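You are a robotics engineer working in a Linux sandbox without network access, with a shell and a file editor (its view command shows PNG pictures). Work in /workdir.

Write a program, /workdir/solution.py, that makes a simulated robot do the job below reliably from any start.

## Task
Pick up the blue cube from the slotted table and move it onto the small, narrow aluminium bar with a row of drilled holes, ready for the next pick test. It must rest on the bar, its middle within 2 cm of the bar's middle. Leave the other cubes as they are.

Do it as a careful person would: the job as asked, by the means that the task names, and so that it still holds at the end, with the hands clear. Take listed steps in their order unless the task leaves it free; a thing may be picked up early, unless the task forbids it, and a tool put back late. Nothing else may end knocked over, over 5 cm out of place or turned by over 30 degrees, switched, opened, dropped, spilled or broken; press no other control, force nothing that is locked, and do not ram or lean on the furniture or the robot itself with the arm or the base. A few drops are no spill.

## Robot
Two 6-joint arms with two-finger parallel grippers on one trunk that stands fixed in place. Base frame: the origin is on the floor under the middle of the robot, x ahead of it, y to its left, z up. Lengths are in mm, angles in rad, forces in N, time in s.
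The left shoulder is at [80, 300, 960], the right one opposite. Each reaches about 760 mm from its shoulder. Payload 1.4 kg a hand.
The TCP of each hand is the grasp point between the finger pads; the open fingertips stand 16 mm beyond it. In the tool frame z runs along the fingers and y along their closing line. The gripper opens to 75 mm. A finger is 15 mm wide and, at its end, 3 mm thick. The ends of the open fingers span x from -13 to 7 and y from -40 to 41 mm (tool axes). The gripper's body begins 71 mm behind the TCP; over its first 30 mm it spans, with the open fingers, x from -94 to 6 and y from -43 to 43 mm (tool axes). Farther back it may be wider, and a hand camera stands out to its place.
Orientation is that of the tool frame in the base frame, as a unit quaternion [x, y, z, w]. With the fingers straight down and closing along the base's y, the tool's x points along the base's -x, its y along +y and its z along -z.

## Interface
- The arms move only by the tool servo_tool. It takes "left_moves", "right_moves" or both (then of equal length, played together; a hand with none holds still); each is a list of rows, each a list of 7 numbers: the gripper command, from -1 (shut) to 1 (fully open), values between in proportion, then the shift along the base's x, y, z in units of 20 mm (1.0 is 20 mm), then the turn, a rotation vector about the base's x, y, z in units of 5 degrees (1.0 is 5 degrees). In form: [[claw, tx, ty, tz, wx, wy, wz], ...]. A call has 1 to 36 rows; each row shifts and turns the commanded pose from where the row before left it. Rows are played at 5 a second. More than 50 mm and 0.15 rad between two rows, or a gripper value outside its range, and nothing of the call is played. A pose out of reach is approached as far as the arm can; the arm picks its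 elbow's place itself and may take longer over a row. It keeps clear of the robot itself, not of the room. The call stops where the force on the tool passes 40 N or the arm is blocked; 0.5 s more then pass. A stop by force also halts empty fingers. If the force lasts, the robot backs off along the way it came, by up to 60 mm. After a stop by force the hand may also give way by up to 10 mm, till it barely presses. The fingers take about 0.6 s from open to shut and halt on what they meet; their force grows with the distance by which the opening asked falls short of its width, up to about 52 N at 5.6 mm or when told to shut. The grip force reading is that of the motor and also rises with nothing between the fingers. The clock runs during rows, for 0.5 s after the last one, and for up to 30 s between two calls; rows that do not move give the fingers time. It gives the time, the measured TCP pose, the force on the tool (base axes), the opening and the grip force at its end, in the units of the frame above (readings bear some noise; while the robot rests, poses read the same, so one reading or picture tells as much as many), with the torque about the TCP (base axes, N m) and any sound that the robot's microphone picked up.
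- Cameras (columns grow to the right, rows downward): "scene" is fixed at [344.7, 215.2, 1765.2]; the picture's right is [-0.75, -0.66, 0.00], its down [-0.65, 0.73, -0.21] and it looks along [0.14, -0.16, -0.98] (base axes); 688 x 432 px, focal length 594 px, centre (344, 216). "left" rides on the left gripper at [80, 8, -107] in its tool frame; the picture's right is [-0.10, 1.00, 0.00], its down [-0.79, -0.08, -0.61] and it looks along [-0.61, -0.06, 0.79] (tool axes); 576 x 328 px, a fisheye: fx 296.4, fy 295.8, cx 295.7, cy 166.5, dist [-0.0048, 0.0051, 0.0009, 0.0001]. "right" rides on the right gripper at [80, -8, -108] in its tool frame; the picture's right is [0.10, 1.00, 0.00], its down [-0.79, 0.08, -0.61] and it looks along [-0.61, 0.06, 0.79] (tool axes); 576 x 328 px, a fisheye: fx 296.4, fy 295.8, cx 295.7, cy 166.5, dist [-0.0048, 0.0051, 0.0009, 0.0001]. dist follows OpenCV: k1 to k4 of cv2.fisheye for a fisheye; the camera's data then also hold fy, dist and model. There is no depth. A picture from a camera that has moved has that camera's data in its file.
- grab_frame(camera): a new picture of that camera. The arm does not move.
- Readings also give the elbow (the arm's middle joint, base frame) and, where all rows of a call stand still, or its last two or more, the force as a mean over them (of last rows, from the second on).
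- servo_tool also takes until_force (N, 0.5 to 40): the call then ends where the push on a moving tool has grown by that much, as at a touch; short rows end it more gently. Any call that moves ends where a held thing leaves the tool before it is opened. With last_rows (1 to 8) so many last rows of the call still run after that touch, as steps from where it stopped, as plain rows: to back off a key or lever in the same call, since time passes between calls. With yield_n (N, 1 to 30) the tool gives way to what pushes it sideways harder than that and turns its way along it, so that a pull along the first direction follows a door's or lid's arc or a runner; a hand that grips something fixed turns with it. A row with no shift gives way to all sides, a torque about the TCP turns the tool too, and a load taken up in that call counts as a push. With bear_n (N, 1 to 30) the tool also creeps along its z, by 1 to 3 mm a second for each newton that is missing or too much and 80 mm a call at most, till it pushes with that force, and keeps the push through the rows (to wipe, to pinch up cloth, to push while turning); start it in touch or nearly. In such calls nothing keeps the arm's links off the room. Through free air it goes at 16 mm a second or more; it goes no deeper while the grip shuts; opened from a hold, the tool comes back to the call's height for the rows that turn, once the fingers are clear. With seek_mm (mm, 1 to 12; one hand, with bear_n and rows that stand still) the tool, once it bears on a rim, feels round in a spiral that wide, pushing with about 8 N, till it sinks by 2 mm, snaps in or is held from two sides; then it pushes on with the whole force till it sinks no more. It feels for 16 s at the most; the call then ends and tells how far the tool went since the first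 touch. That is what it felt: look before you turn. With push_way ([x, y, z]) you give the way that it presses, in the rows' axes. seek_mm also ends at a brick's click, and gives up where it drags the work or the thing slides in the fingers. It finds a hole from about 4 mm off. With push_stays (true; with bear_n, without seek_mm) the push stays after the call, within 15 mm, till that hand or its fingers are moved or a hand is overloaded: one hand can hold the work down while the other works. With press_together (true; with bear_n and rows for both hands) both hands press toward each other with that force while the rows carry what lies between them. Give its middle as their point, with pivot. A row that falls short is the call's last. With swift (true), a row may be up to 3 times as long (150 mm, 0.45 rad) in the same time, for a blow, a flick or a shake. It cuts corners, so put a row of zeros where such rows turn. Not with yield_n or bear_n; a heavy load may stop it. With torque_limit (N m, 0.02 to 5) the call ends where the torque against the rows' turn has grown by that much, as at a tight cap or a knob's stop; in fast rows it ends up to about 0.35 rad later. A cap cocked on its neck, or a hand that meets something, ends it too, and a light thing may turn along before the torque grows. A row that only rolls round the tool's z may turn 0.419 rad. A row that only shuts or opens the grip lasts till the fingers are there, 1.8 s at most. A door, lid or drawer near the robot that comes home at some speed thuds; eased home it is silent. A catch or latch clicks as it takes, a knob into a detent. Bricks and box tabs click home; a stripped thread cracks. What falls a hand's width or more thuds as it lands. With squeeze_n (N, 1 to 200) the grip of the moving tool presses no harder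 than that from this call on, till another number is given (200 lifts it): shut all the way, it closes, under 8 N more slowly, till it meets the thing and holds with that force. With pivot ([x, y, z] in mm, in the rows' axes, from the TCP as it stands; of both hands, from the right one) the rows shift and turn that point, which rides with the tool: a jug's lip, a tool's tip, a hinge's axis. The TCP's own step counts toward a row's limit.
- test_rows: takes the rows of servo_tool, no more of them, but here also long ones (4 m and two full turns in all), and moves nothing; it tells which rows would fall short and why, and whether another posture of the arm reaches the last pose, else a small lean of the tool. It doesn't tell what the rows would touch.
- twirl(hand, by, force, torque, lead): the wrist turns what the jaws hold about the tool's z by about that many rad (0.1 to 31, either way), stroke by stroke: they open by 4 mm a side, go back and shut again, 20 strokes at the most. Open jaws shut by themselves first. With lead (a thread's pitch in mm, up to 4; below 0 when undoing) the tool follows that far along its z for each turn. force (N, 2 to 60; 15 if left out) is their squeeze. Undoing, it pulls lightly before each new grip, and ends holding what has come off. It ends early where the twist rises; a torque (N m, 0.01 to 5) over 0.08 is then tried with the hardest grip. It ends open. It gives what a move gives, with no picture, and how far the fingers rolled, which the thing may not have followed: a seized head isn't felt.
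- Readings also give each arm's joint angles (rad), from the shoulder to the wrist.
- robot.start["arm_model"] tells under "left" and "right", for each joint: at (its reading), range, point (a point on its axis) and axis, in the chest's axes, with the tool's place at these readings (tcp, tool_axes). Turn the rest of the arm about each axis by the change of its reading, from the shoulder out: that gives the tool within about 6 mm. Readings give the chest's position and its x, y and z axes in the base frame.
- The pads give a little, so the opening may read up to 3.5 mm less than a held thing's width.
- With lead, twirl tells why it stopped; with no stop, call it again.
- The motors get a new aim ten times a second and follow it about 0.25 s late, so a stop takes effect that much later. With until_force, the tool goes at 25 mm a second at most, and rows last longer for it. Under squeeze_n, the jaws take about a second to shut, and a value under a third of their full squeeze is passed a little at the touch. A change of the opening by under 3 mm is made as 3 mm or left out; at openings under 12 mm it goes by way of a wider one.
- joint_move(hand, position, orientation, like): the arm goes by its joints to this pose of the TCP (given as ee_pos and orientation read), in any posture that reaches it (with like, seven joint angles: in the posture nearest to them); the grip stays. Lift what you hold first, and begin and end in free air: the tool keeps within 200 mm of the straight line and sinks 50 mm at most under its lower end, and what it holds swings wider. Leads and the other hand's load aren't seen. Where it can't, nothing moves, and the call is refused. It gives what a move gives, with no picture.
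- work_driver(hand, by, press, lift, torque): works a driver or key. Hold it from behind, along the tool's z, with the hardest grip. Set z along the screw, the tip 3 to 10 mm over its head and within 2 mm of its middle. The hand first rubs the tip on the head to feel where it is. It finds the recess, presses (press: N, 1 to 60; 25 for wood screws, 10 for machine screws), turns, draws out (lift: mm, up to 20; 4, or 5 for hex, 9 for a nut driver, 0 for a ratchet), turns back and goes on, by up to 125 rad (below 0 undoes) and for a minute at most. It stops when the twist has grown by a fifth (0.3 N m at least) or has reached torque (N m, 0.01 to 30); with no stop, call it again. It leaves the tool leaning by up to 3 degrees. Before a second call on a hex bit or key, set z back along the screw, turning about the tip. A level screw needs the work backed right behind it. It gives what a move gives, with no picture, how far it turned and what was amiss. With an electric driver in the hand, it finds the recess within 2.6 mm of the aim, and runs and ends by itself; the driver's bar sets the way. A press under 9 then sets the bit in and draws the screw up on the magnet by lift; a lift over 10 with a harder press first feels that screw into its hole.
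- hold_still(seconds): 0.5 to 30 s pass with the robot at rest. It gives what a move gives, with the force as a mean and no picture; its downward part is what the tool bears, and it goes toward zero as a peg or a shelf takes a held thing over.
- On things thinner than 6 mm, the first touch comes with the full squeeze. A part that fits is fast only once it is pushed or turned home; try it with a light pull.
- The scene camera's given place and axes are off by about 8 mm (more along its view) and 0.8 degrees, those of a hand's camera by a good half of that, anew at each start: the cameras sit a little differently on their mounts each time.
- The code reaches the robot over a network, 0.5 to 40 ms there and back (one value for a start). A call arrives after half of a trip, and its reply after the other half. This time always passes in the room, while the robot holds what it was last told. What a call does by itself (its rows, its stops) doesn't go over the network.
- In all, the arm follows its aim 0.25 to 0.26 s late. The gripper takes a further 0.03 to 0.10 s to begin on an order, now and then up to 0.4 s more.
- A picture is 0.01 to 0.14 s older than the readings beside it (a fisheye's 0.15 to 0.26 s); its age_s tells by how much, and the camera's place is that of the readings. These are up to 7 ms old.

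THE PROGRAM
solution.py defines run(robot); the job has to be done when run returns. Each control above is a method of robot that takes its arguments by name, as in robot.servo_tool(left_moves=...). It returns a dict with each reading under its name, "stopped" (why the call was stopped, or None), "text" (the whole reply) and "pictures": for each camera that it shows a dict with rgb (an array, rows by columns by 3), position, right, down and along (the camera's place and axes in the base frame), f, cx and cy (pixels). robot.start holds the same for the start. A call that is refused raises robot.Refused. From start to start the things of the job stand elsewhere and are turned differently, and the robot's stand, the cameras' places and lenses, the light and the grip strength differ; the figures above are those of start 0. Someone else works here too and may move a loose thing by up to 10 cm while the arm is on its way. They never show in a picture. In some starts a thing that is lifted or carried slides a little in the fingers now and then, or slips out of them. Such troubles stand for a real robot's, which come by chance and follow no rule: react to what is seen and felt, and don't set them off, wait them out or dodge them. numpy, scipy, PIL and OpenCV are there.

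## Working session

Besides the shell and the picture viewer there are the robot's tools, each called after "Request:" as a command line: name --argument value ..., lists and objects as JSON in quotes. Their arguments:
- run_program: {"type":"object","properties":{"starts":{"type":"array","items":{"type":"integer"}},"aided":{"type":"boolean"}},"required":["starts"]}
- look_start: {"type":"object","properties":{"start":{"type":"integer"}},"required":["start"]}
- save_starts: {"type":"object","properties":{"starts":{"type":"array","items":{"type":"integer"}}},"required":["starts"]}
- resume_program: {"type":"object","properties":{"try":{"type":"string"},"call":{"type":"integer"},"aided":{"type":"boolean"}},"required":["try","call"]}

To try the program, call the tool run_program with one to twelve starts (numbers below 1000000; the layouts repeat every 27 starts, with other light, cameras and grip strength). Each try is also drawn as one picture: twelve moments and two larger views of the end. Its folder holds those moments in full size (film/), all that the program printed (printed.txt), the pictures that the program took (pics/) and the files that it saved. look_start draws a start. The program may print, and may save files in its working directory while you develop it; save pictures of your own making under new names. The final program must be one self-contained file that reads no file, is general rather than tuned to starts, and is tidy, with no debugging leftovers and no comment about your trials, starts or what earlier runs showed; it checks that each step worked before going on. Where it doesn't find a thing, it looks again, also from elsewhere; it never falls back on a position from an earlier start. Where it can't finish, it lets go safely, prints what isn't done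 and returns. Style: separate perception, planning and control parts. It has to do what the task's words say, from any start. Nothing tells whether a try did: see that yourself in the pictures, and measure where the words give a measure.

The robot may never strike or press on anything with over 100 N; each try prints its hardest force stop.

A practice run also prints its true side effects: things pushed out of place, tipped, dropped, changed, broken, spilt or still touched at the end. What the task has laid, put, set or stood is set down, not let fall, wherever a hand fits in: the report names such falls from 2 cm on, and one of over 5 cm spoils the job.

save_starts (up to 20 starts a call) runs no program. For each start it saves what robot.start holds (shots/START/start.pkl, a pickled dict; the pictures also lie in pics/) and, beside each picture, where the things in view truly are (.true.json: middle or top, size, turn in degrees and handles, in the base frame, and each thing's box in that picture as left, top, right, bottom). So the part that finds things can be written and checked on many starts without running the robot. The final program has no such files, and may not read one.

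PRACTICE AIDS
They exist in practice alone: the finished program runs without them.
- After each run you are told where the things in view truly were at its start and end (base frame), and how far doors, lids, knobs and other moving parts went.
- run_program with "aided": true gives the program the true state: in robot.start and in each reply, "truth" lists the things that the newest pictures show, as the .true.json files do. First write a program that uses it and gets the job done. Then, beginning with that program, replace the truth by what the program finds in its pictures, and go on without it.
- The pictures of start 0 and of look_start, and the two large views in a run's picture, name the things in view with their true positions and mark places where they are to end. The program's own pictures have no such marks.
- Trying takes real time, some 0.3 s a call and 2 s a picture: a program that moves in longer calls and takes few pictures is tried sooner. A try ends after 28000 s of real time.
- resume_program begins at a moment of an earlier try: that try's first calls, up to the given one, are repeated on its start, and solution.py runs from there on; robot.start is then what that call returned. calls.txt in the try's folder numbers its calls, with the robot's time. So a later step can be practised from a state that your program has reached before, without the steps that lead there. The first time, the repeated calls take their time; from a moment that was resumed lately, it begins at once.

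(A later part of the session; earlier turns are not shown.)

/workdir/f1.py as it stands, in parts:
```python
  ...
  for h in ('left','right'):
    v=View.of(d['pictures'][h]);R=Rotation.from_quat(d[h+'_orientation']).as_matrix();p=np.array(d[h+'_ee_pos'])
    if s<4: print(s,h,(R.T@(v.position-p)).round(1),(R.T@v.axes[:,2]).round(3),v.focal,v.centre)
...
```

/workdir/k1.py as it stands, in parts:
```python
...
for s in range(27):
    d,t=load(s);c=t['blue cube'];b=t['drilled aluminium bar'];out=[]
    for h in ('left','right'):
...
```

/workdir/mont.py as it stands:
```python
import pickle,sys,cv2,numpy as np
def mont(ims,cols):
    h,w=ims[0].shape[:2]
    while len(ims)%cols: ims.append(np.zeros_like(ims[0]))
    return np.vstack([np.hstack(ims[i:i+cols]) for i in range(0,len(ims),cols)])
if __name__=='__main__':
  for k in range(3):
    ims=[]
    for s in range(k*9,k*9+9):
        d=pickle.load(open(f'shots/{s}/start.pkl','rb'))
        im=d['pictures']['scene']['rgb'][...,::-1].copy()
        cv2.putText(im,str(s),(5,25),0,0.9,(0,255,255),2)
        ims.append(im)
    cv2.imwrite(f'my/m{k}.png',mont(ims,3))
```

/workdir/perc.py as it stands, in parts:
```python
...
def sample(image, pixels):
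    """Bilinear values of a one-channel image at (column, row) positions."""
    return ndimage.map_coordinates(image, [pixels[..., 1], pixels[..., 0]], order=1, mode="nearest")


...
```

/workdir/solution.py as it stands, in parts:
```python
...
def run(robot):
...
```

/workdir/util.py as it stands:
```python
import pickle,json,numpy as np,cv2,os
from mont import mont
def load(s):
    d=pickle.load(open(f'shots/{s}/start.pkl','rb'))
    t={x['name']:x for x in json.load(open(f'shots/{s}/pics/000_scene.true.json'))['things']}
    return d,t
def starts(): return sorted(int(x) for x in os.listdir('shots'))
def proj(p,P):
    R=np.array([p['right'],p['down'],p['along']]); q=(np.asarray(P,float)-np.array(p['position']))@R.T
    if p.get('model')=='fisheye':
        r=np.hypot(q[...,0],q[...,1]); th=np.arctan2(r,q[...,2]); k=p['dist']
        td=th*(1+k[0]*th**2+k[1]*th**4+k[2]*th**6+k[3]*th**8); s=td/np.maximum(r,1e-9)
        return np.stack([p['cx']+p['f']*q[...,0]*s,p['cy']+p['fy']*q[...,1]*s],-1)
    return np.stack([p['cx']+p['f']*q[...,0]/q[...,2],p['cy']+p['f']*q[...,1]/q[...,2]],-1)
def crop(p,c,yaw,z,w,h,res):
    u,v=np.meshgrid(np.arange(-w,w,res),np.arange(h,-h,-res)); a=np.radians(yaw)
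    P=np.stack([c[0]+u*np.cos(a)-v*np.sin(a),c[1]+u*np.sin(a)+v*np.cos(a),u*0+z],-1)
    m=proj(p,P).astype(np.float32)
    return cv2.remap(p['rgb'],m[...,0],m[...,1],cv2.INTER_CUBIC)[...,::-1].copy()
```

View /workdir/my/v.png

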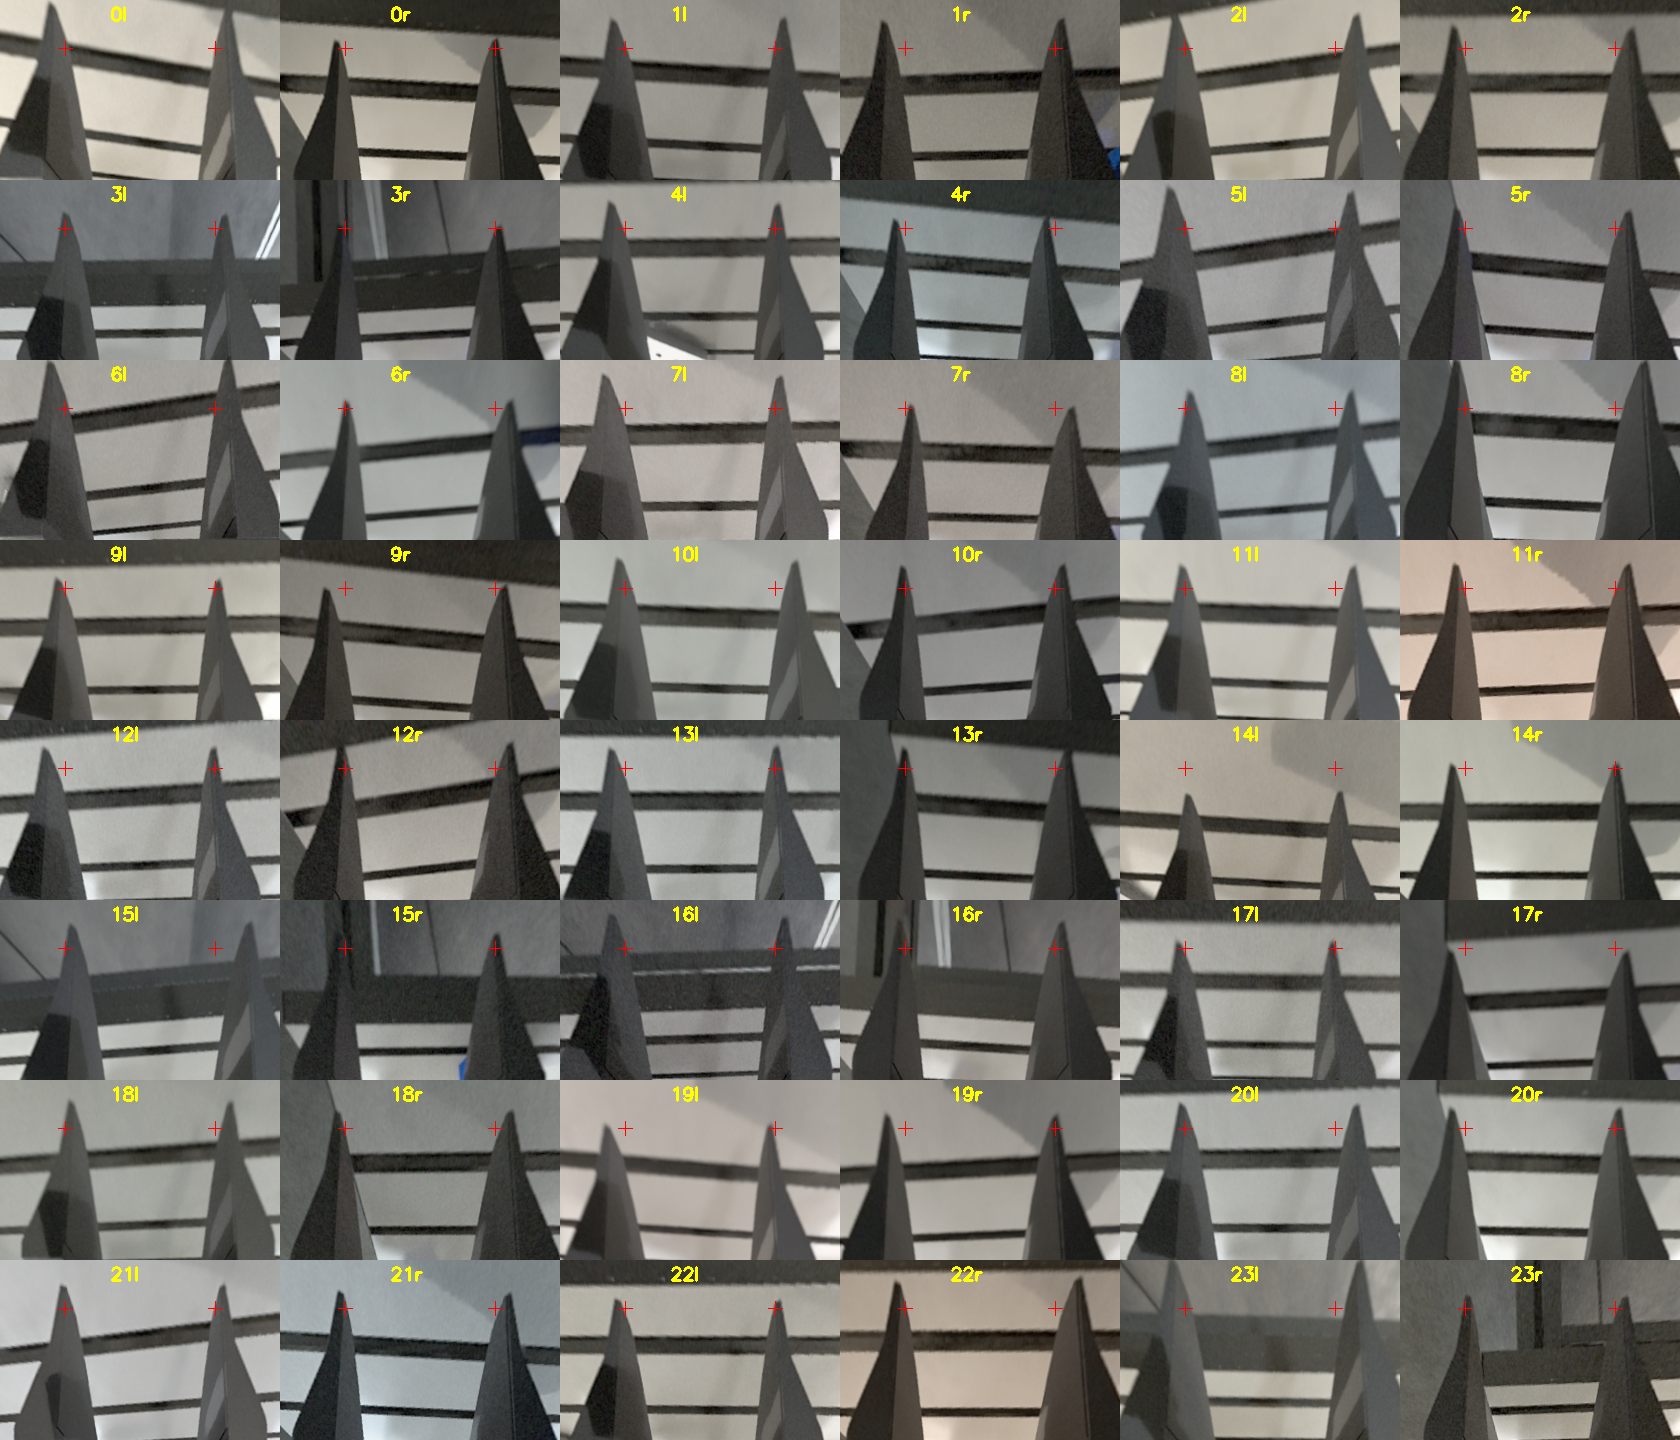

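```bash
cd /workdir; mkdir -p src; cat > src/a_head.py <<'E'
"""Moves the blue cube from the slotted table onto the middle of the drilled aluminium bar.

The scene camera gives the overview. Close work is guided by the hand cameras, which are
levelled on the table's slots and located on the gripper by the fingertips in their pictures.
Lengths are in mm, angles in rad.
"""
import math
from dataclasses import dataclass, replace
from itertools import product

import cv2
import numpy as np
from scipy import ndimage
from scipy.optimize import least_squares
from scipy.spatial.transform import Rotation

# The things.
CUBE = 50.0
BAR_LENGTH, BAR_WIDTH, BAR_HEIGHT = 114.0, 46.0, 12.0
HOLES = 22.6 * np.arange(-2, 3)
SLOT_PITCH, SLOT_WIDTH = 50.0, 10.0
FIXTURE_HEIGHT = 28.0
TABLE_HEIGHTS = np.arange(700.0, 1000.0, 8.0)

# The gripper, in the tool frame.
FINGERTIP = np.array([6.0, 39.0, 16.0])
CAMERA_PLACE = np.array([80.0, 0.0, -107.0])
CAMERA_RADIUS = 16.0
OPEN, SHUT = 1.0, -1.0

# The job.
TOLERANCE = 20.0    # allowed distance between the middles of cube and bar
WELL_PLACED = 12.0  # beyond this the cube is set down anew
CARRY_HEIGHT = 34.0  # of the cube's underside over a clear table
ROUNDS = 8


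# ======================================================================================
# Geometry
# ======================================================================================

UP = np.array([0.0, 0.0, 1.0])
CUBE_SYMMETRIES = np.round(Rotation.create_group("O").as_matrix())


def wrap(value, period=2 * np.pi):
    return (value + period / 2) % period - period / 2


def unit(vectors):
    return vectors / np.maximum(np.linalg.norm(vectors, axis=-1, keepdims=True), 1e-9)


def level_distance(first, second):
    return np.linalg.norm(first[..., :2] - second[..., :2], axis=-1)


def turn(rotation_vector):
    return Rotation.from_rotvec(rotation_vector).as_matrix()


def turn_between(first, second):
    """Rotation vector that takes the first set of axes to the second."""
    return Rotation.from_matrix(second @ first.T).as_rotvec()


@dataclass(frozen=True)
class Pose:
    position: np.ndarray
    axes: np.ndarray

    @classmethod
    def upright(cls, position, heading):
        return cls(np.array(position, float), turn(UP * heading))

    @property
    def heading(self):
        return math.atan2(self.axes[1, 0], self.axes[0, 0])

    def __matmul__(self, other):
        return Pose(self.apply(other.position), self.axes @ other.axes)

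    def apply(self, points):
        return self.position + np.asarray(points) @ self.axes.T

    def inverse(self):
        return Pose(-self.position @ self.axes, self.axes.T)

    def shifted(self, shift):
        return Pose(self.position + shift, self.axes)


def relabelled(cube, axes):
    """The same cube, with its edges named so that they lie nearest to the given axes."""
    options = cube.axes @ CUBE_SYMMETRIES
    return Pose(cube.position, options[np.argmax((options * axes).sum(axis=(1, 2)))])


E
cat > src/b_perc.py <<'E'
# ======================================================================================
# Perception
# ======================================================================================

@dataclass(frozen=True)
class View:
    """A picture with its camera, whose axes are the picture's right, its down and the view."""
    rgb: np.ndarray
    camera: Pose
    focal: np.ndarray
    centre: np.ndarray
    fisheye: object  # distortion coefficients, or None for a plain lens

    @classmethod
    def of(cls, picture):
        axes = Rotation.from_matrix(np.column_stack([picture[key] for key in ("right", "down", "along")]))
        return cls(np.asarray(picture["rgb"], np.float32),
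                   Pose(np.array(picture["position"], float), axes.as_matrix()),
                   np.array([picture["f"], picture.get("fy", picture["f"])]),
                   np.array([picture["cx"], picture["cy"]]) - 0.5,
                   picture["dist"] if picture.get("model") == "fisheye" else None)

    def grey(self, blur):
        return cv2.GaussianBlur(self.rgb.mean(axis=2), (0, 0), blur)

    def _distortion(self, angle):
        return np.polyval([*self.fisheye[::-1], 1.0], angle ** 2)

    def project(self, points):
        local = (points - self.camera.position) @ self.camera.axes
        if self.fisheye is None:
            return self.centre + self.focal * local[..., :2] / np.maximum(local[..., 2:], 1e-6)
        angle = np.arctan2(np.linalg.norm(local[..., :2], axis=-1, keepdims=True), local[..., 2:])
        return self.centre + self.focal * unit(local[..., :2]) * angle * self._distortion(angle)

    def rays(self, pixels):
        flat = (pixels - self.centre) / self.focal
        radius = np.linalg.norm(flat, axis=-1, keepdims=True)
        angle = np.arctan(radius)
        if self.fisheye is not None:
            for _ in range(4):
                angle = radius / self._distortion(angle)
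        return np.concatenate([unit(flat) * np.sin(angle), np.cos(angle)], axis=-1) @ self.camera.axes.T

    def at_height(self, pixels, z):
        rays = self.rays(pixels)
        return self.camera.position + rays * (z - self.camera.position[2]) / np.minimum(rays[..., 2:], -1e-3)

    def contains(self, pixels, margin=2):
        size = np.array(self.rgb.shape[1::-1])
        return np.all((pixels >= margin) & (pixels <= size - 1 - margin), axis=-1)


def sample(image, pixels):
    """Bilinear values of a one-channel image at (column, row) positions."""
    return ndimage.map_coordinates(image, [pixels[..., 1], pixels[..., 0]], order=1, mode="nearest")


# ---- The table -----------------------------------------------------------------------

@dataclass(frozen=True)
class SlotFit:
    correction: np.ndarray  # turns the camera's given axes into its true ones
    height: float           # of the camera over the table
    phase: float            # distance across the slots from the camera to a slot's middle


@dataclass(frozen=True)
class Table:
    z: float
    slot_heading: float
    outline: np.ndarray  # polygon round the part that was seen
    clutter: np.ndarray  # x, y and height of spots where something stands

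    def inset(self, point):
        return cv2.pointPolygonTest(self.outline, (float(point[0]), float(point[1])), True)

    def height_near(self, points, radius):
        near = level_distance(np.reshape(points, (-1, 1, 3)), self.clutter) < radius
        return self.clutter[near.any(axis=0), 2].max(initial=0.0)

    def without(self, points, radius):
        near = level_distance(np.reshape(points, (-1, 1, 3)), self.clutter) < radius
        return replace(self, clutter=self.clutter[~near.any(axis=0)])

    def with_bar(self, bar):
        spine = hole_places(bar)
        spine[:, 2] = BAR_HEIGHT
        return replace(self, clutter=np.vstack([self.without(spine, BAR_WIDTH).clutter, spine]))


def straight_edges(view):
    """Pixels on strong, straight edges, and the direction to their lighter side."""
    grey = view.grey(1.0)
    gy, gx = np.gradient(grey)
    slope = np.hypot(gx, gy)
    strong = np.nonzero((slope > 0.1 * grey) & (slope > 3))
    pixels = np.column_stack(strong[::-1]).astype(float)
    xx, xy, yy = (cv2.GaussianBlur(part, (0, 0), 2.5)[strong] for part in (gx * gx, gx * gy, gy * gy))
    angle = np.arctan2(2 * xy, xx - yy) / 2
    normals = np.column_stack([np.cos(angle), np.sin(angle)])
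    normals *= np.sign(normals[:, 0] * gx[strong] + normals[:, 1] * gy[strong])[:, None]
    before, here, after = (sample(slope, pixels + step * normals) for step in (-1, 0, 1))
    straight = np.hypot(2 * xy, xx - yy) > 0.8 * (xx + yy)
    keep = (here > before) & (here >= after) & straight & view.contains(pixels)
    peak = 0.5 * (after - before)[keep] / (2 * here - before - after)[keep]
    return pixels[keep] + peak[:, None] * normals[keep], normals[keep]


def across_slots(rays, rotation):
    """How far across the slots the turned rays meet the table, per unit of camera height."""
    turned = rays @ rotation.T
    return turned[:, 0] / np.maximum(-turned[:, 2], 0.02)


def align_with_slots(rays, planes):
    """The rotation after which the edges run along y, as seen in their falling into sharp lines."""
    lean = np.zeros(2)
    for scale in (0.08, 0.03):
        lean = least_squares(lambda v: planes @ [v[0], 1, v[1]], lean, loss="cauchy", f_scale=scale).x

    def sharpness(option):
        angles = np.arctan(across_slots(rays, turn([-option[1], 0, option[0]])))
        counts = np.bincount(((angles + 2) / 0.002).astype(int))
        return np.sum(np.convolve(counts, [1, 2, 1]) ** 2)

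    for step in (0.008, 0.002):
        lean = max((lean + step * np.array(move) for move in product(range(-6, 7), repeat=2)), key=sharpness)
    return turn([-lean[1], 0, lean[0]])


def fit_slots(view, heights, slot_heading, doubt):
    """A camera's attitude and height from the parallel, evenly spaced slots; None if they don't show.

    heights are the camera heights to consider; doubt is the angle by which its axes may be off.
    """
    pixels, normals = straight_edges(view)
    to_table = turn(UP * (np.pi / 2 - slot_heading))
    rays, lighter, onward = (view.rays(pixels + step) @ to_table.T
                             for step in (0, normals, normals[:, ::-1] * [1, -1]))
    planes = unit(np.cross(rays, onward))
    spacing = view.focal[0] * SLOT_PITCH / np.median(heights) * rays[:, 2] ** 2 / np.hypot(rays[:, 0], rays[:, 2])
    keep = np.flatnonzero((rays[:, 2] < -0.15) & (spacing > 9) & (np.abs(planes[:, 1]) < doubt + 0.05))
    if len(keep) < 300:
        return None
    keep = keep[::1 + len(keep) // 2500]
    rays, lighter, planes = rays[keep], lighter[keep], planes[keep]

    aligned = align_with_slots(rays, planes)
    from_middle = np.sign(across_slots(lighter, aligned) - across_slots(rays, aligned)) * SLOT_WIDTH / 2
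    best, guess = -1.0, None
    for pitch in np.arange(-doubt, doubt, 0.005):
        rotation = turn([0, pitch, 0]) @ aligned
        middles = np.outer(heights, across_slots(rays[::3], rotation)) - from_middle[::3]
        comb = np.exp(2j * np.pi * middles / SLOT_PITCH).sum(axis=1)
        top = np.argmax(np.abs(comb))
        if abs(comb[top]) > best:
            best = abs(comb[top])
            guess = [*turn_between(np.eye(3), rotation), heights[top], np.angle(comb[top]) * SLOT_PITCH / (2 * np.pi)]

    def places(guess, rays):
        return guess[3] * across_slots(rays, turn(guess[:3])) - guess[4] - from_middle

    def misfit(guess):
        place = places(guess, rays)
        return wrap(place, SLOT_PITCH) / np.maximum(np.abs(places(guess, lighter) - place), 0.05)

    for scale in (2.0, 0.6):
        guess = least_squares(misfit, guess, loss="cauchy", f_scale=scale, max_nfev=30,
                              x_scale=[0.01, 0.01, 0.01, 1, 1]).x
    good = np.abs(misfit(guess)) < 1.0
    per_slot = np.unique(np.round(places(guess, rays)[good] / SLOT_PITCH), return_counts=True)[1]
    if good.mean() < 0.4 or np.sum(per_slot > 30) < 3:
        return None
    return SlotFit(to_table.T @ turn(guess[:3]) @ to_table, guess[3], guess[4])


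def main_edge_heading(view):
    """The level direction in which most edges of an overhead view run."""
    pixels, normals = straight_edges(view)
    z = np.median(TABLE_HEIGHTS)
    along = view.at_height(pixels + normals[:, ::-1] * [1, -1], z) - view.at_height(pixels, z)
    degrees = np.round(np.degrees(np.arctan2(along[:, 1], along[:, 0]))).astype(int) % 180
    votes = ndimage.gaussian_filter1d(np.bincount(degrees, minlength=180).astype(float), 3, mode="wrap")
    return np.radians(np.argmax(votes))


def find_table(view):
    """The table under an overhead view, and that view levelled; None if it doesn't show.

    The table extends as far as its slots do. Where a slot is interrupted, something stands:
    a flat fixture if the gap is long, else a thing as tall as a cube.
    """
    rough_heading = main_edge_heading(view)
    slots = fit_slots(view, view.camera.position[2] - TABLE_HEIGHTS, rough_heading, 0.06)
    if slots is None:
        return None
    yaw = turn_between(np.eye(3), slots.correction)[2]
    view = replace(view, camera=Pose(view.camera.position, turn(-UP * yaw) @ slots.correction @ view.camera.axes))
    frame = Pose.upright(view.camera.position - UP * slots.height, rough_heading - yaw - np.pi / 2)

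    step = 4.0
    across, along = np.meshgrid(slots.phase + SLOT_PITCH * np.arange(-20, 21), np.arange(-1000, 1000, step),
                                indexing="ij")
    spots = frame.apply(np.stack([across, along, np.zeros_like(along)], axis=-1))
    grey = view.grey(0.6)
    before, middle, after = (ndimage.uniform_filter1d(sample(grey, view.project(spots + frame.axes[:, 0] * side)), 3)
                             for side in (-SLOT_WIDTH, 0, SLOT_WIDTH))
    in_view = view.contains(view.project(spots), 8)
    is_slot = in_view & (middle < 0.9 * np.minimum(before, after) - 3)

    def runs(flags, length):
        return ndimage.binary_opening(flags, np.ones((1, round(length / step))))

    patches, count = ndimage.label(runs(is_slot, 60))
    slots_spanned = [rows.stop - rows.start for rows, _ in ndimage.find_objects(patches)]
    surface = np.isin(patches, 1 + np.flatnonzero(np.array(slots_spanned) >= 4))
    if not surface.any():
        return None
    table = Table(frame.position[2], rough_heading - yaw,
                  cv2.convexHull(spots[surface][:, :2].astype(np.float32)), np.zeros((0, 3)))
    covered = runs(in_view & ~is_slot, 16)
    spots[..., 2] = np.where(runs(covered, 150), FIXTURE_HEIGHT, CUBE)
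    clutter = [spot for spot in spots[covered] if table.inset(spot) > 10]
    return replace(table, clutter=np.reshape(clutter, (-1, 3))), view


# ---- The cube ------------------------------------------------------------------------

CUBE_EDGES = np.array([edge for edge in product((-1, 0, 1), repeat=3) if np.count_nonzero(edge) == 2])


def blue_mask(view):
    rgb = cv2.GaussianBlur(view.rgb, (0, 0), 0.8)
    mask = rgb[..., 2] - rgb[..., :2].max(axis=2) > 0.2 * rgb[..., 2] + 3
    return cv2.morphologyEx(mask.astype(np.uint8), cv2.MORPH_OPEN, np.ones((3, 3), np.uint8))


def blue_outlines(view):
    """The outline of each blue patch, in pixels, moved onto the steepest change of colour."""
    contours, _ = cv2.findContours(blue_mask(view), cv2.RETR_EXTERNAL, cv2.CHAIN_APPROX_NONE)
    steps = np.arange(-2.0, 3.6, 0.25)
    for contour in contours:
        if cv2.contourArea(contour) < 150:
            continue
        pixels = contour[:, 0].astype(float)
        outward = unit(np.roll(pixels, -3, axis=0) - np.roll(pixels, 3, axis=0))[:, ::-1] * [-1, 1]
        lines = pixels[:, None] + steps[:, None] * outward[:, None]
        colours = np.stack([sample(view.rgb[..., channel], lines) for channel in range(3)], axis=-1)
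        change = np.linalg.norm(colours[:, 6:] - colours[:, :-6], axis=-1)
        outline = (pixels + steps[3 + change.argmax(axis=1), None] * outward)[view.contains(pixels, 3)]
        if len(outline) >= 40:
            yield outline[::1 + len(outline) // 200]


def off_cube_edges(rays, eye, cube):
    """The angle between each ray from the eye and the nearest visible edge of the cube."""
    eye, rays = cube.inverse().apply(eye), rays @ cube.axes
    edges = CUBE_EDGES[(CUBE_EDGES * eye).max(axis=1) >= min(CUBE / 2, np.abs(eye).max())]
    first, last = (unit((edges + end * (edges == 0)) * CUBE / 2 - eye) for end in (-1, 1))
    normals = unit(np.cross(first, last))
    beside = rays @ normals.T
    beyond = np.maximum(rays @ np.cross(first, normals).T, rays @ np.cross(normals, last).T).clip(0)
    distance = np.copysign(np.hypot(beside, beyond), beside)
    return distance[np.arange(len(rays)), np.abs(distance).argmin(axis=1)]


def fit_cube(view, outline, guesses, firmness):
    """The cube pose that best explains an outline, and the share of the outline that it explains.

    firmness weighs departures from the guess: three shifts, then three turns.
    """
    rays = view.rays(outline)

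    def moved(guess, change):
        return Pose(guess.position + change[:3], turn(change[3:]) @ guess.axes)

    def pixels_off(cube):
        return view.focal[0] * off_cube_edges(rays, view.camera.position, cube)

    def misfit(change, guess, scale):
        off = pixels_off(moved(guess, change))
        return np.concatenate([off / np.hypot(1, off / scale), change * firmness])

    fits = []
    for guess in guesses:
        change = np.zeros(6)
        for scale in (10.0, 3.0, 1.2):
            result = least_squares(misfit, change, args=(guess, scale), max_nfev=15,
                                   x_scale=[10, 10, 10, 0.2, 0.2, 0.2])
            change = result.x
        fits.append((result.cost, moved(guess, change)))
    cube = min(fits, key=lambda fit: fit[0])[1]
    return cube, np.mean(np.abs(pixels_off(cube)) < 1.5)


def find_cube(view, table, support=0.0):
    """The blue cube, seen from afar, taken to stand upright that high over the table; or None."""
    z = table.z + support + CUBE / 2
    best, best_share = None, 0.5
    for outline in blue_outlines(view):
        spots = view.at_height(outline, z)
        middle = spots.mean(axis=0)
        if table.inset(middle) < -60 or not 0.4 * CUBE < level_distance(spots, middle).mean() < 1.5 * CUBE:
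            continue
        guesses = [Pose.upright(middle, heading) for heading in np.radians([0, 30, 60])]
        cube, share = fit_cube(view, outline, guesses, np.array([0, 0, 10, 1000, 1000, 0]))
        if share > best_share:
            best, best_share = Pose.upright([*cube.position[:2], z], cube.heading), share
    return best


def measure_cube(view, expected):
    """The full pose of the blue cube from close by, where it is roughly known; or None."""
    eye = view.camera.position
    distance = np.linalg.norm(expected.position - eye)
    best, best_share = None, 0.5
    for outline in blue_outlines(view):
        spots = eye + distance * view.rays(outline)
        middle = spots.mean(axis=0)
        size = np.linalg.norm(spots - middle, axis=1).mean()
        if np.linalg.norm(middle - expected.position) > 3 * CUBE or not 0.3 * CUBE < size < 1.5 * CUBE:
            continue
        guesses = [expected] + [Pose(middle, turn(UP * yaw) @ expected.axes) for yaw in np.radians([-30, 0, 30])]
        cube, share = fit_cube(view, outline, guesses, np.array([0.02, 0.02, 0.02, 10, 10, 2]))
        corners = view.project(cube.apply(CUBE / 2 * np.array(list(product((-1, 1), repeat=3)))))
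        if share > best_share and view.contains(corners).sum() >= 6:
            best, best_share = relabelled(cube, expected.axes), share
    return best


def settled(cube):
    """A resting cube's measured pose, set upright unless it clearly leans on something."""
    return Pose.upright(cube.position, cube.heading) if cube.axes[2, 2] > math.cos(0.12) else cube


# ---- The bar -------------------------------------------------------------------------

def hole_places(bar):
    return bar.apply(HOLES[:, None] * [1.0, 0.0, 0.0])


class BarEvidence:
    """Signs of the bar in a view redrawn from straight above, at 1 mm a pixel, at the bar's top."""

    def __init__(self, view, corner, size):
        self.corner = corner
        x, y = np.meshgrid(np.arange(size[0]), np.arange(size[1]))
        pixels = view.project(corner + np.stack([x, y, np.zeros_like(x)], axis=-1))
        grey = cv2.GaussianBlur(sample(view.grey(0.4), pixels), (0, 0), 1.0)
        blue = cv2.dilate(sample(blue_mask(view), pixels), np.ones((13, 13), np.uint8))
        ring = cv2.circle(np.zeros((15, 15), np.uint8), (7, 7), 6, 1)
        around = cv2.erode(grey, ring)
        self.visible = (view.contains(pixels, 6) & (blue == 0)).astype(np.float32)
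        self.spot = (around - grey) / (around + 10) * view.contains(pixels)
        self.spot_nearby = cv2.dilate(self.spot, np.ones((5, 5), np.uint8))
        self.edge = (np.hypot(*np.gradient(np.log(grey + 10))) / 0.04).clip(0, 1) * self.visible

    def holes(self):
        """The middles of the clearest small dark spots."""
        labels, count = ndimage.label(self.spot > 0.12)
        names = np.arange(1, count + 1)
        clearest = names[np.argsort(ndimage.sum_labels(self.spot, labels, names))[::-1][:40]]
        return np.reshape(ndimage.center_of_mass(self.spot, labels, clearest), (-1, 2))[:, ::-1]

    def judge(self, middles, headings):
        """For each placing of the bar: its score, the holes seen, and those that should show but don't."""
        along = np.column_stack([np.cos(headings), np.sin(headings)])[:, None]

        def at(image, points):
            points = np.array(points, float)
            return sample(image, middles[:, None] + points[:, :1] * along + points[:, 1:] * along[..., ::-1] * [-1, 1])

        row = [(x, 0) for x in HOLES]
        rim = [*product(np.linspace(-50, 50, 8), (-BAR_WIDTH / 2, BAR_WIDTH / 2)),
               *product((-BAR_LENGTH / 2, BAR_LENGTH / 2), np.linspace(-18, 18, 5))]
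        face = list(product(np.linspace(-50, 50, 12), (-14, 14)))
        strength = at(self.spot_nearby, row)
        seen = strength > 0.12
        missing = (~seen & (at(self.visible, row) > 0.5)).sum(axis=1)
        score = ((strength / 0.25).clip(0, 1) * seen).sum(axis=1) - missing
        score += 2 * (at(self.edge, rim).mean(axis=1) - at(self.edge, face).mean(axis=1))
        return score, seen.sum(axis=1), missing


def find_bar(view, table, expected=None, radius=None):
    """The middle of the bar's top and its direction, from its row of holes; or None.

    Four holes have to show. Within radius of an expected pose, any that aren't hidden will do.
    """
    if expected is None:
        low, high = table.outline.min(axis=(0, 1)) - 100, table.outline.max(axis=(0, 1)) + 100
        headings = np.radians(np.arange(0, 180, 1.5))
    else:
        low, high = (expected.position[:2] + side * (radius + 75) for side in (-1, 1))
        headings = expected.heading + np.radians(np.arange(-9, 9.1, 1.0))
    evidence = BarEvidence(view, np.array([*low, table.z + BAR_HEIGHT]), (high - low).astype(int))
    holes = evidence.holes()
    if not len(holes):
        return None
    hole, offset, heading = (grid.ravel() for grid in np.meshgrid(np.arange(len(holes)), HOLES, headings))
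    middles = holes[hole] - offset[:, None] * np.column_stack([np.cos(heading), np.sin(heading)])
    score, seen, missing = evidence.judge(middles, heading)
    if expected is None:
        plausible = (seen >= 4) & (score > 2.5)
    else:
        plausible = ((seen >= 4) | (missing == 0)) & (score > 1) & (
            level_distance(low + middles, expected.position) < radius)
    if not plausible.any():
        return None

    best = np.argmax(np.where(plausible, score, -np.inf))
    along = np.array([np.cos(heading[best]), np.sin(heading[best])])
    apart = np.linalg.norm((middles[best] + HOLES[:, None] * along)[:, None] - holes, axis=-1)
    matched = apart.min(axis=1) < 5
    offsets, places = HOLES[matched], holes[apart.argmin(axis=1)[matched]]
    if np.ptp(offsets) > 40:
        along = unit(np.polyfit(offsets, places, 1)[0])
    elif expected is not None:
        along = expected.axes[:2, 0]
    middle = low + (places - offsets[:, None] * along).mean(axis=0)
    return Pose.upright([*middle, table.z + BAR_HEIGHT], math.atan2(along[1], along[0]))


# ---- The fingers ---------------------------------------------------------------------

def find_mount_shift(view, brightness):
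    """How far a hand camera sits from its given place, from the open fingers' dark, tapering ends.

    view has its camera in the tool frame; brightness is a mean of log-grey pictures.
    """
    rim = [(side * (1.3 + 0.2 * back), -back, side, 0) for back in range(2, 28, 3) for side in (-1, 1)]
    rim += [(across, 0, 0, 1.5) for across in (-0.5, 0, 0.5)]
    points = np.array([FINGERTIP * [1, finger, 1] + [0, y, z] for finger in (-1, 1) for y, z, _, _ in rim])
    outward = np.array([[0, y, z] for _, _, y, z in rim] * 2)
    shift = np.zeros(3)
    for step, count, spread in ((2.0, 8, 1.3), (0.5, 5, 0.7)):
        options = shift + step * np.array(list(product(range(-count, count + 1), repeat=3)))
        outside, inside = (sample(brightness, view.project(points + side * outward - options[:, None]))
                           for side in (spread, -spread))
        contrast = np.tanh(outside - inside).mean(axis=1) - 1e-4 * (options ** 2).sum(axis=1)
        shift = options[np.argmax(contrast)]
    return shift if contrast.max() > 0.15 else np.zeros(3)


E
cat src/a_head.py src/b_perc.py > perc.py
cat > t2.py <<'E'
from util import *
from perc import *
import time,sys
np.set_printoptions(precision=1,suppress=True,linewidth=200,legacy='1.25')
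ims=[];rows=[];fi=[];sh=[]
for s in starts():
    d,t=load(s);v=View.of(d['pictures']['scene']);t0=time.time()
    r=find_table(v)
    if r is None: print(s,'no table');continue
    tb,v=r;t1=time.time();c=find_cube(v,tb);t2=time.time();b=find_bar(v,tb);t3=time.time()
    if c is None or b is None: print(s,'MISSING',c,b);continue
    C=t['blue cube'];B=t['drilled aluminium bar']
    ec=c.position[:2]-C['centre'][:2];eb=b.position[:2]-B['centre'][:2]
    rows.append([s,tb.z-850,np.degrees(tb.slot_heading)-90,*ec,wrap(np.degrees(c.heading)-C['yaw'],90),*(eb-ec),wrap(np.degrees(b.heading)-B['yaw'],180),t1-t0,t2-t1,t3-t2])
    if s in (2,7,8,11,15,18,20,21,23):
        im=v.rgb[...,::-1].astype(np.uint8).copy();tb=tb.without(c.position,65).with_bar(b)
        cv2.polylines(im,[v.project(np.c_[tb.outline[:,0],np.full(len(tb.outline),tb.z)]).astype(np.int32)],True,(0,255,0))
        for q in tb.clutter: cv2.circle(im,tuple(map(int,v.project(np.array([q[0],q[1],tb.z])))),1,{50:(255,0,255),28:(0,255,255),12:(255,255,0)}[int(q[2])])
        ims.append(im)
    if s<24:
      for h in ('left','right'):
        v=View.of(d['pictures'][h]);tool=Pose(np.array(d[h+'_ee_pos']),Rotation.from_quat(d[h+'_orientation']).as_matrix())
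        v=replace(v,camera=tool.inverse()@v.camera);m=find_mount_shift(v,np.log(v.grey(0.7)+8));sh.append(m)
        y,z=np.meshgrid(np.arange(-60,60,0.5),np.arange(30,-25,-0.5))
        mm=v.project(np.stack([y*0+6,y,z],-1)-m).astype(np.float32)
        im=cv2.remap(v.rgb,mm[...,0],mm[...,1],cv2.INTER_LINEAR)[...,::-1];im=(255*(im/255)**0.6).astype(np.uint8).copy()
        for yy in(-39,39): cv2.drawMarker(im,(int((yy+60)*2),28),(0,0,255),0,14)
        cv2.putText(im,f'{s}{h[0]} {m}',(50,90),0,0.4,(0,255,255),1);fi.append(im)
rows=np.array(rows);print('mean',rows.mean(0));print('std',rows.std(0));print('max',np.abs(rows).max(0));print(np.mean(sh,0),np.std(sh,0))
cv2.imwrite('my/v.png',cv2.resize(mont(ims,3),None,fx=0.75,fy=0.75,interpolation=cv2.INTER_AREA));cv2.imwrite('my/v2.png',mont(fi,6))
E
python3 t2.py
```

```text
10 MISSING None Pose(position=array([387.2,  52. , 764.5]), axes=array([[-0.7, -0.7,  0. ],
       [ 0.7, -0.7,  0. ],
       [ 0. ,  0. ,  1. ]]))
mean [19.7  1.4  0.   4.6  0.7  0.   0.2 -0.9  0.2  0.1  0.1  0.3]
std [11.6 16.2  0.5 12.5  6.2  1.2  2.1  1.8  0.6  0.   0.   0.1]
max [39.  70.5  1.2 56.  13.1  3.6  5.7  8.7  1.3  0.1  0.2  0.5]
[ 1.2 -0.3 -1.1] [4.  3.2 5.3]
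```

View /workdir/my/v.png

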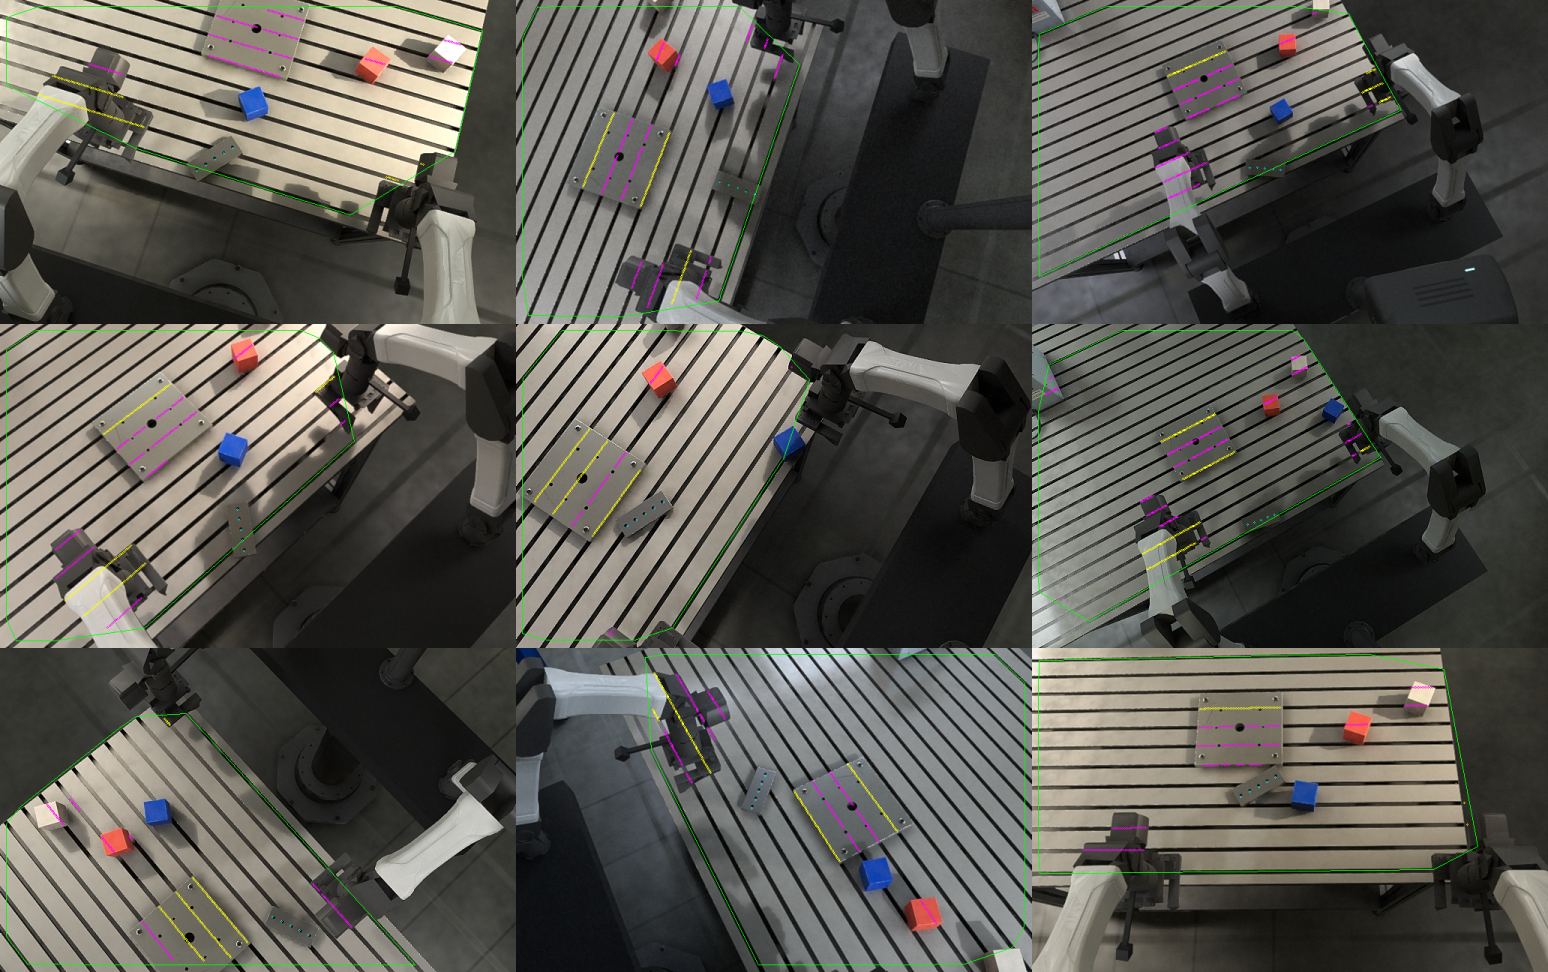

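View /workdir/my/v2.png

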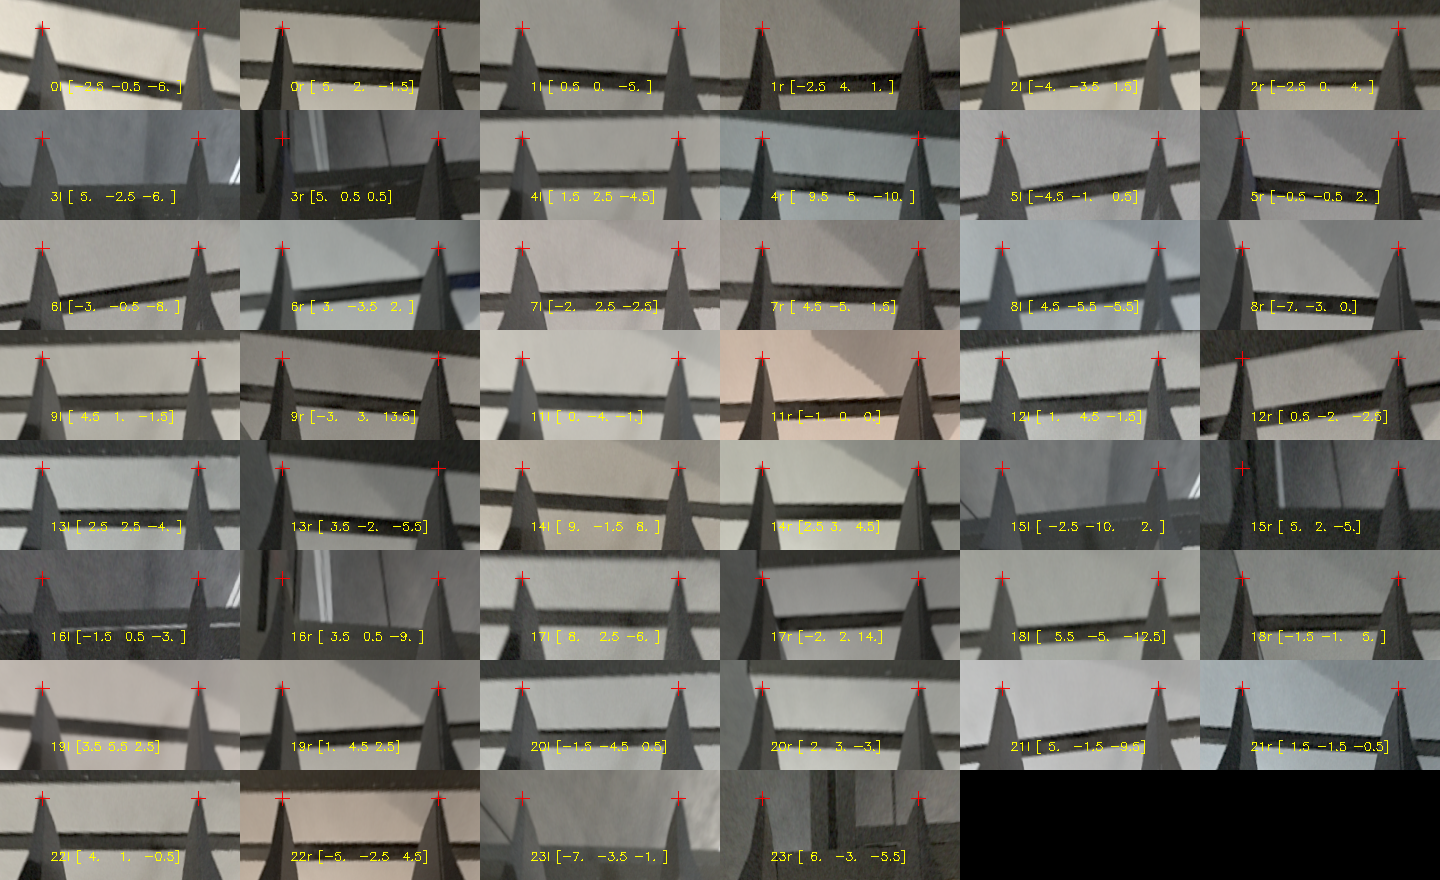

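```bash
cd /workdir; python3 - <<'E'
import re
p='src/b_perc.py';s=open(p).read()
s=s.replace('''# ---- The table ---''','''def robust_fit(misfit, guess, scales, firmness=0.0):
    """Gauss-Newton fit that discounts misfits beyond each of the scales in turn.

    firmness weighs each parameter's departure from the guess.
    """
    values = np.array(guess, float)
    nudges = 1e-5 * np.eye(len(values))
    pull = np.eye(len(values)) * (np.square(firmness) + 1e-9)
    for scale in scales:
        off = misfit(values)
        slopes = np.array([misfit(values + nudge) - off for nudge in nudges]) / 1e-5
        weighted = slopes * (np.abs(slopes).max(axis=0) < 1e4) / (1 + (off / scale) ** 2) ** 2
        values -= np.linalg.solve(weighted @ slopes.T + pull, weighted @ off + pull @ (values - guess))
    return values


# ---- The table ---''',1)
s=s.replace('''    for scale in (2.0, 0.6):
        guess = least_squares(misfit, guess, loss="cauchy", f_scale=scale, max_nfev=30,
                              x_scale=[0.01, 0.01, 0.01, 1, 1]).x
''','''    guess = robust_fit(misfit, guess, np.geomspace(5.0, 1.0, 20))
''')
a=s.index('    def misfit(change, guess, scale):');b=s.index('    return cube, np.mean(np.abs(pixels_off')
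s=s[:a]+'''    def refined(guess):
        scales = np.geomspace(15.0, 1.5, 18)
        return moved(guess, robust_fit(lambda change: pixels_off(moved(guess, change)), np.zeros(6), scales, firmness))

    cube = min(map(refined, guesses), key=lambda fit: np.minimum(pixels_off(fit) ** 2, 4).sum())
'''+s[b:]
a=s.index('    grey = view.grey(0.6)\n');b=s.index('    patches, count = ndimage')
s=s[:a]+'''    light = view.rgb.max(axis=2)
    profile = [ndimage.uniform_filter1d(sample(light, view.project(spots + frame.axes[:, 0] * side * SLOT_WIDTH)), 3)
               for side in (-0.9, -0.15, 0.15, 0.9)]
    in_view = view.contains(view.project(spots), 8)

    def runs(flags, length):
        return ndimage.binary_opening(flags, np.ones((1, round(length / step))))

    is_slot = runs(in_view & (np.maximum(*profile[1:3]) < 0.88 * np.minimum(*profile[::3]) - 3), 28)
'''+s[b:]
s=s.replace('patches, count = ndimage','patches, _ = ndimage')
open(p,'w').write(s)
E
cat src/a_head.py src/b_perc.py > perc.py; python3 t2.py
```

```text
mean [19.5 -0.7  0.   3.2  1.5  0.2  0.1 -0.7  0.1  0.1  0.1  0.3]
std [11.5 18.9  0.5 14.6  6.7  1.1  2.2  1.9  0.6  0.   0.   0.1]
max [39.  70.6  1.2 53.3 18.6  2.5  5.7  8.1  1.3  0.2  0.1  0.5]
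[ 1.2 -0.4 -1.2] [4.  3.2 5.3]
```

View /workdir/my/v.png

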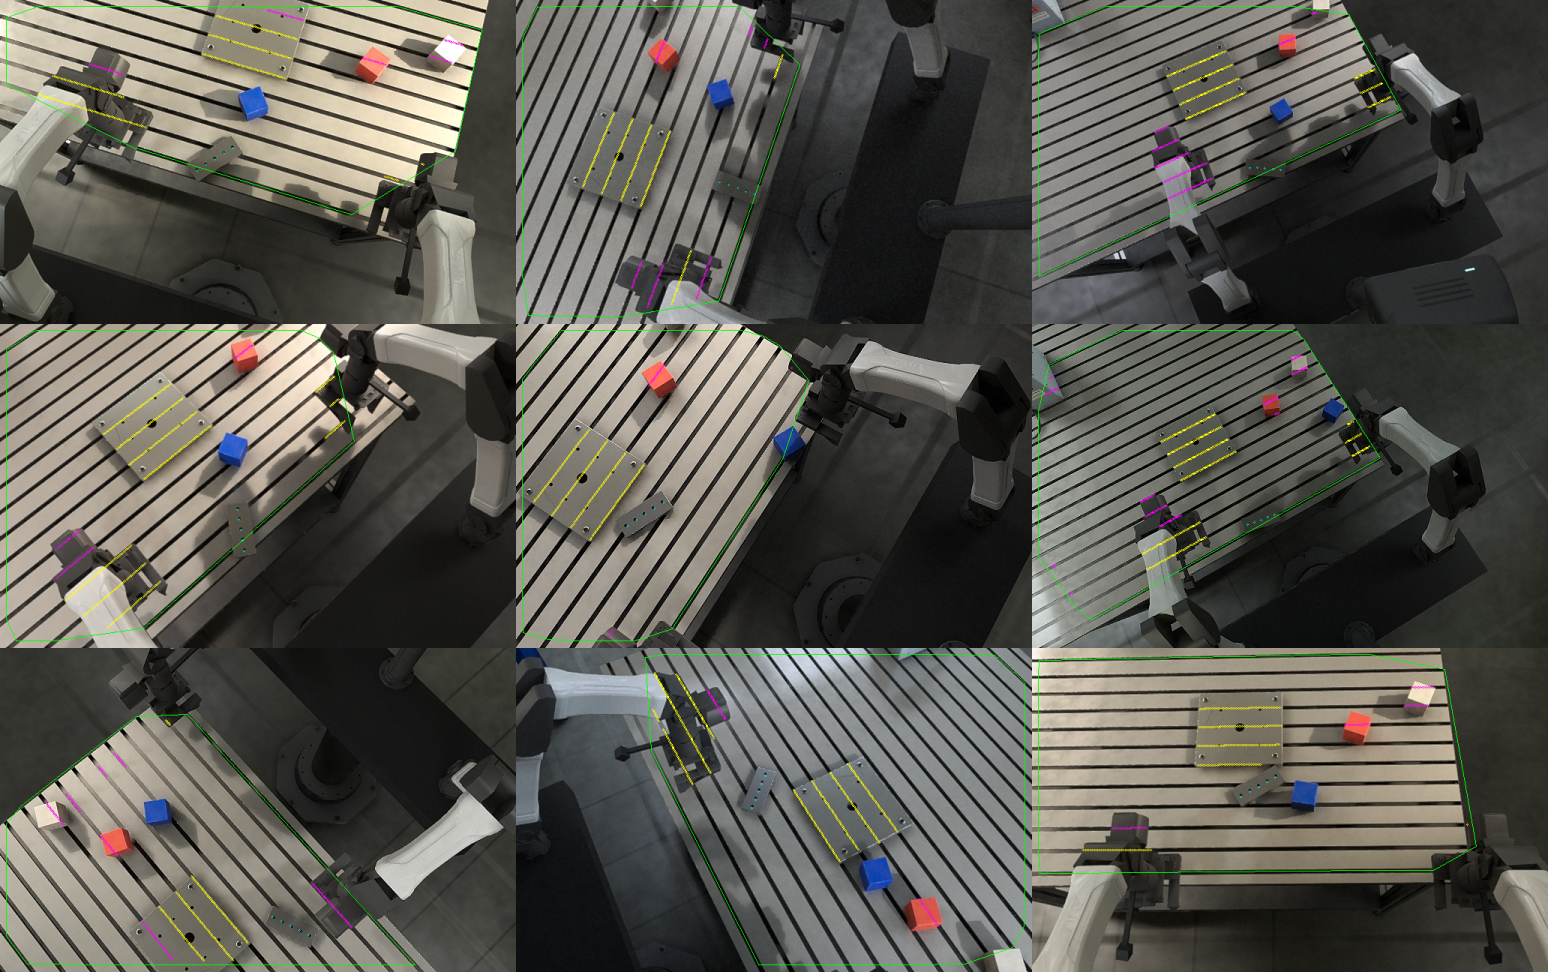

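```bash
cd /workdir; cat > t3.py <<'E'
from util import *
from perc import *
np.set_printoptions(precision=1,suppress=True,linewidth=200,legacy='1.25')
ims=[]
for s in starts():
    d,t=load(s);v0=View.of(d['pictures']['scene']);tb,v=find_table(v0)
    if abs(tb.z-850)>20:
        print(s,tb.z,np.degrees(turn_between(v0.camera.axes,v.camera.axes)))
        px,n=straight_edges(v)
        P=v.at_height(px,tb.z);Q=v.at_height(px+n,tb.z);a=np.array([np.sin(tb.slot_heading),-np.cos(tb.slot_heading),0])
        u=P@a;sg=np.sign((Q-P)@a);ok=np.abs(unit(Q-P)@a)>0.99
        for k in(-1,1):
            h,e=np.histogram(u[ok&(sg==k)],np.arange(200,1200,0.5));h=ndimage.gaussian_filter1d(h*1.0,1.5)
            pk=np.flatnonzero((h>8)&(h==ndimage.maximum_filter1d(h,9)));print(k,e[pk],h[pk].round())
E
python3 t3.py
```

```text
3 920.6305124237862 [-0.2 -3.3 -0. ]
-1 [373.  480.  506.  554.5 603.5 653.  703.  753.5 804.  854.5 906. ] [ 17.  76.  68.  71.  97. 114. 143. 108. 100.  47.  13.]
1 [213.  218.  408.  412.5 486.  515.  564.  613.  662.5 712.5 763.  813.5 864.5] [ 79.  42.  13.  62.  87.  64.  95. 109. 121. 141.  99.  92.  45.]
28 896.0036600817683 [ 0.5 -4.7 -0. ]
-1 [287.  404.5 428.  476.5 525.5 574.5 603.  624.  674.5 679.5 724.5 775.5] [ 10.  57. 106.  76.  76.  81.   8. 107.  89.  12. 114. 105.]
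1 [234.5 370.  409.  437.5 486.  535.  584.5 634.  680.5 684.  734.5 785.5] [ 69.  70.  95.  94.  67.  72.  91. 108.  25.  85.  99.  99.]
38 784.544620489699 [1.3 3.8 0. ]
-1 [283.5 308.5 312.5 358.  363.5 414.  465.5 485.5 498.  516.5 566.5 617.  667.  716.5 766.  815.5 865.5] [ 28.  27.  37.  13.  34.  46.  48.   9.   8.  70.  75. 110.  93.  70.  74.  46.  20.]
1 [229.5 286.5 290.  318.  321.  373.  424.  474.  525.5 575.5 625.5 675.5 725.5 775.  824.5 874.5] [ 29.  24.  32.  27.  26.  27.  43.  46.  63.  65. 102.  90.  67.  66.  41.  13.]
```

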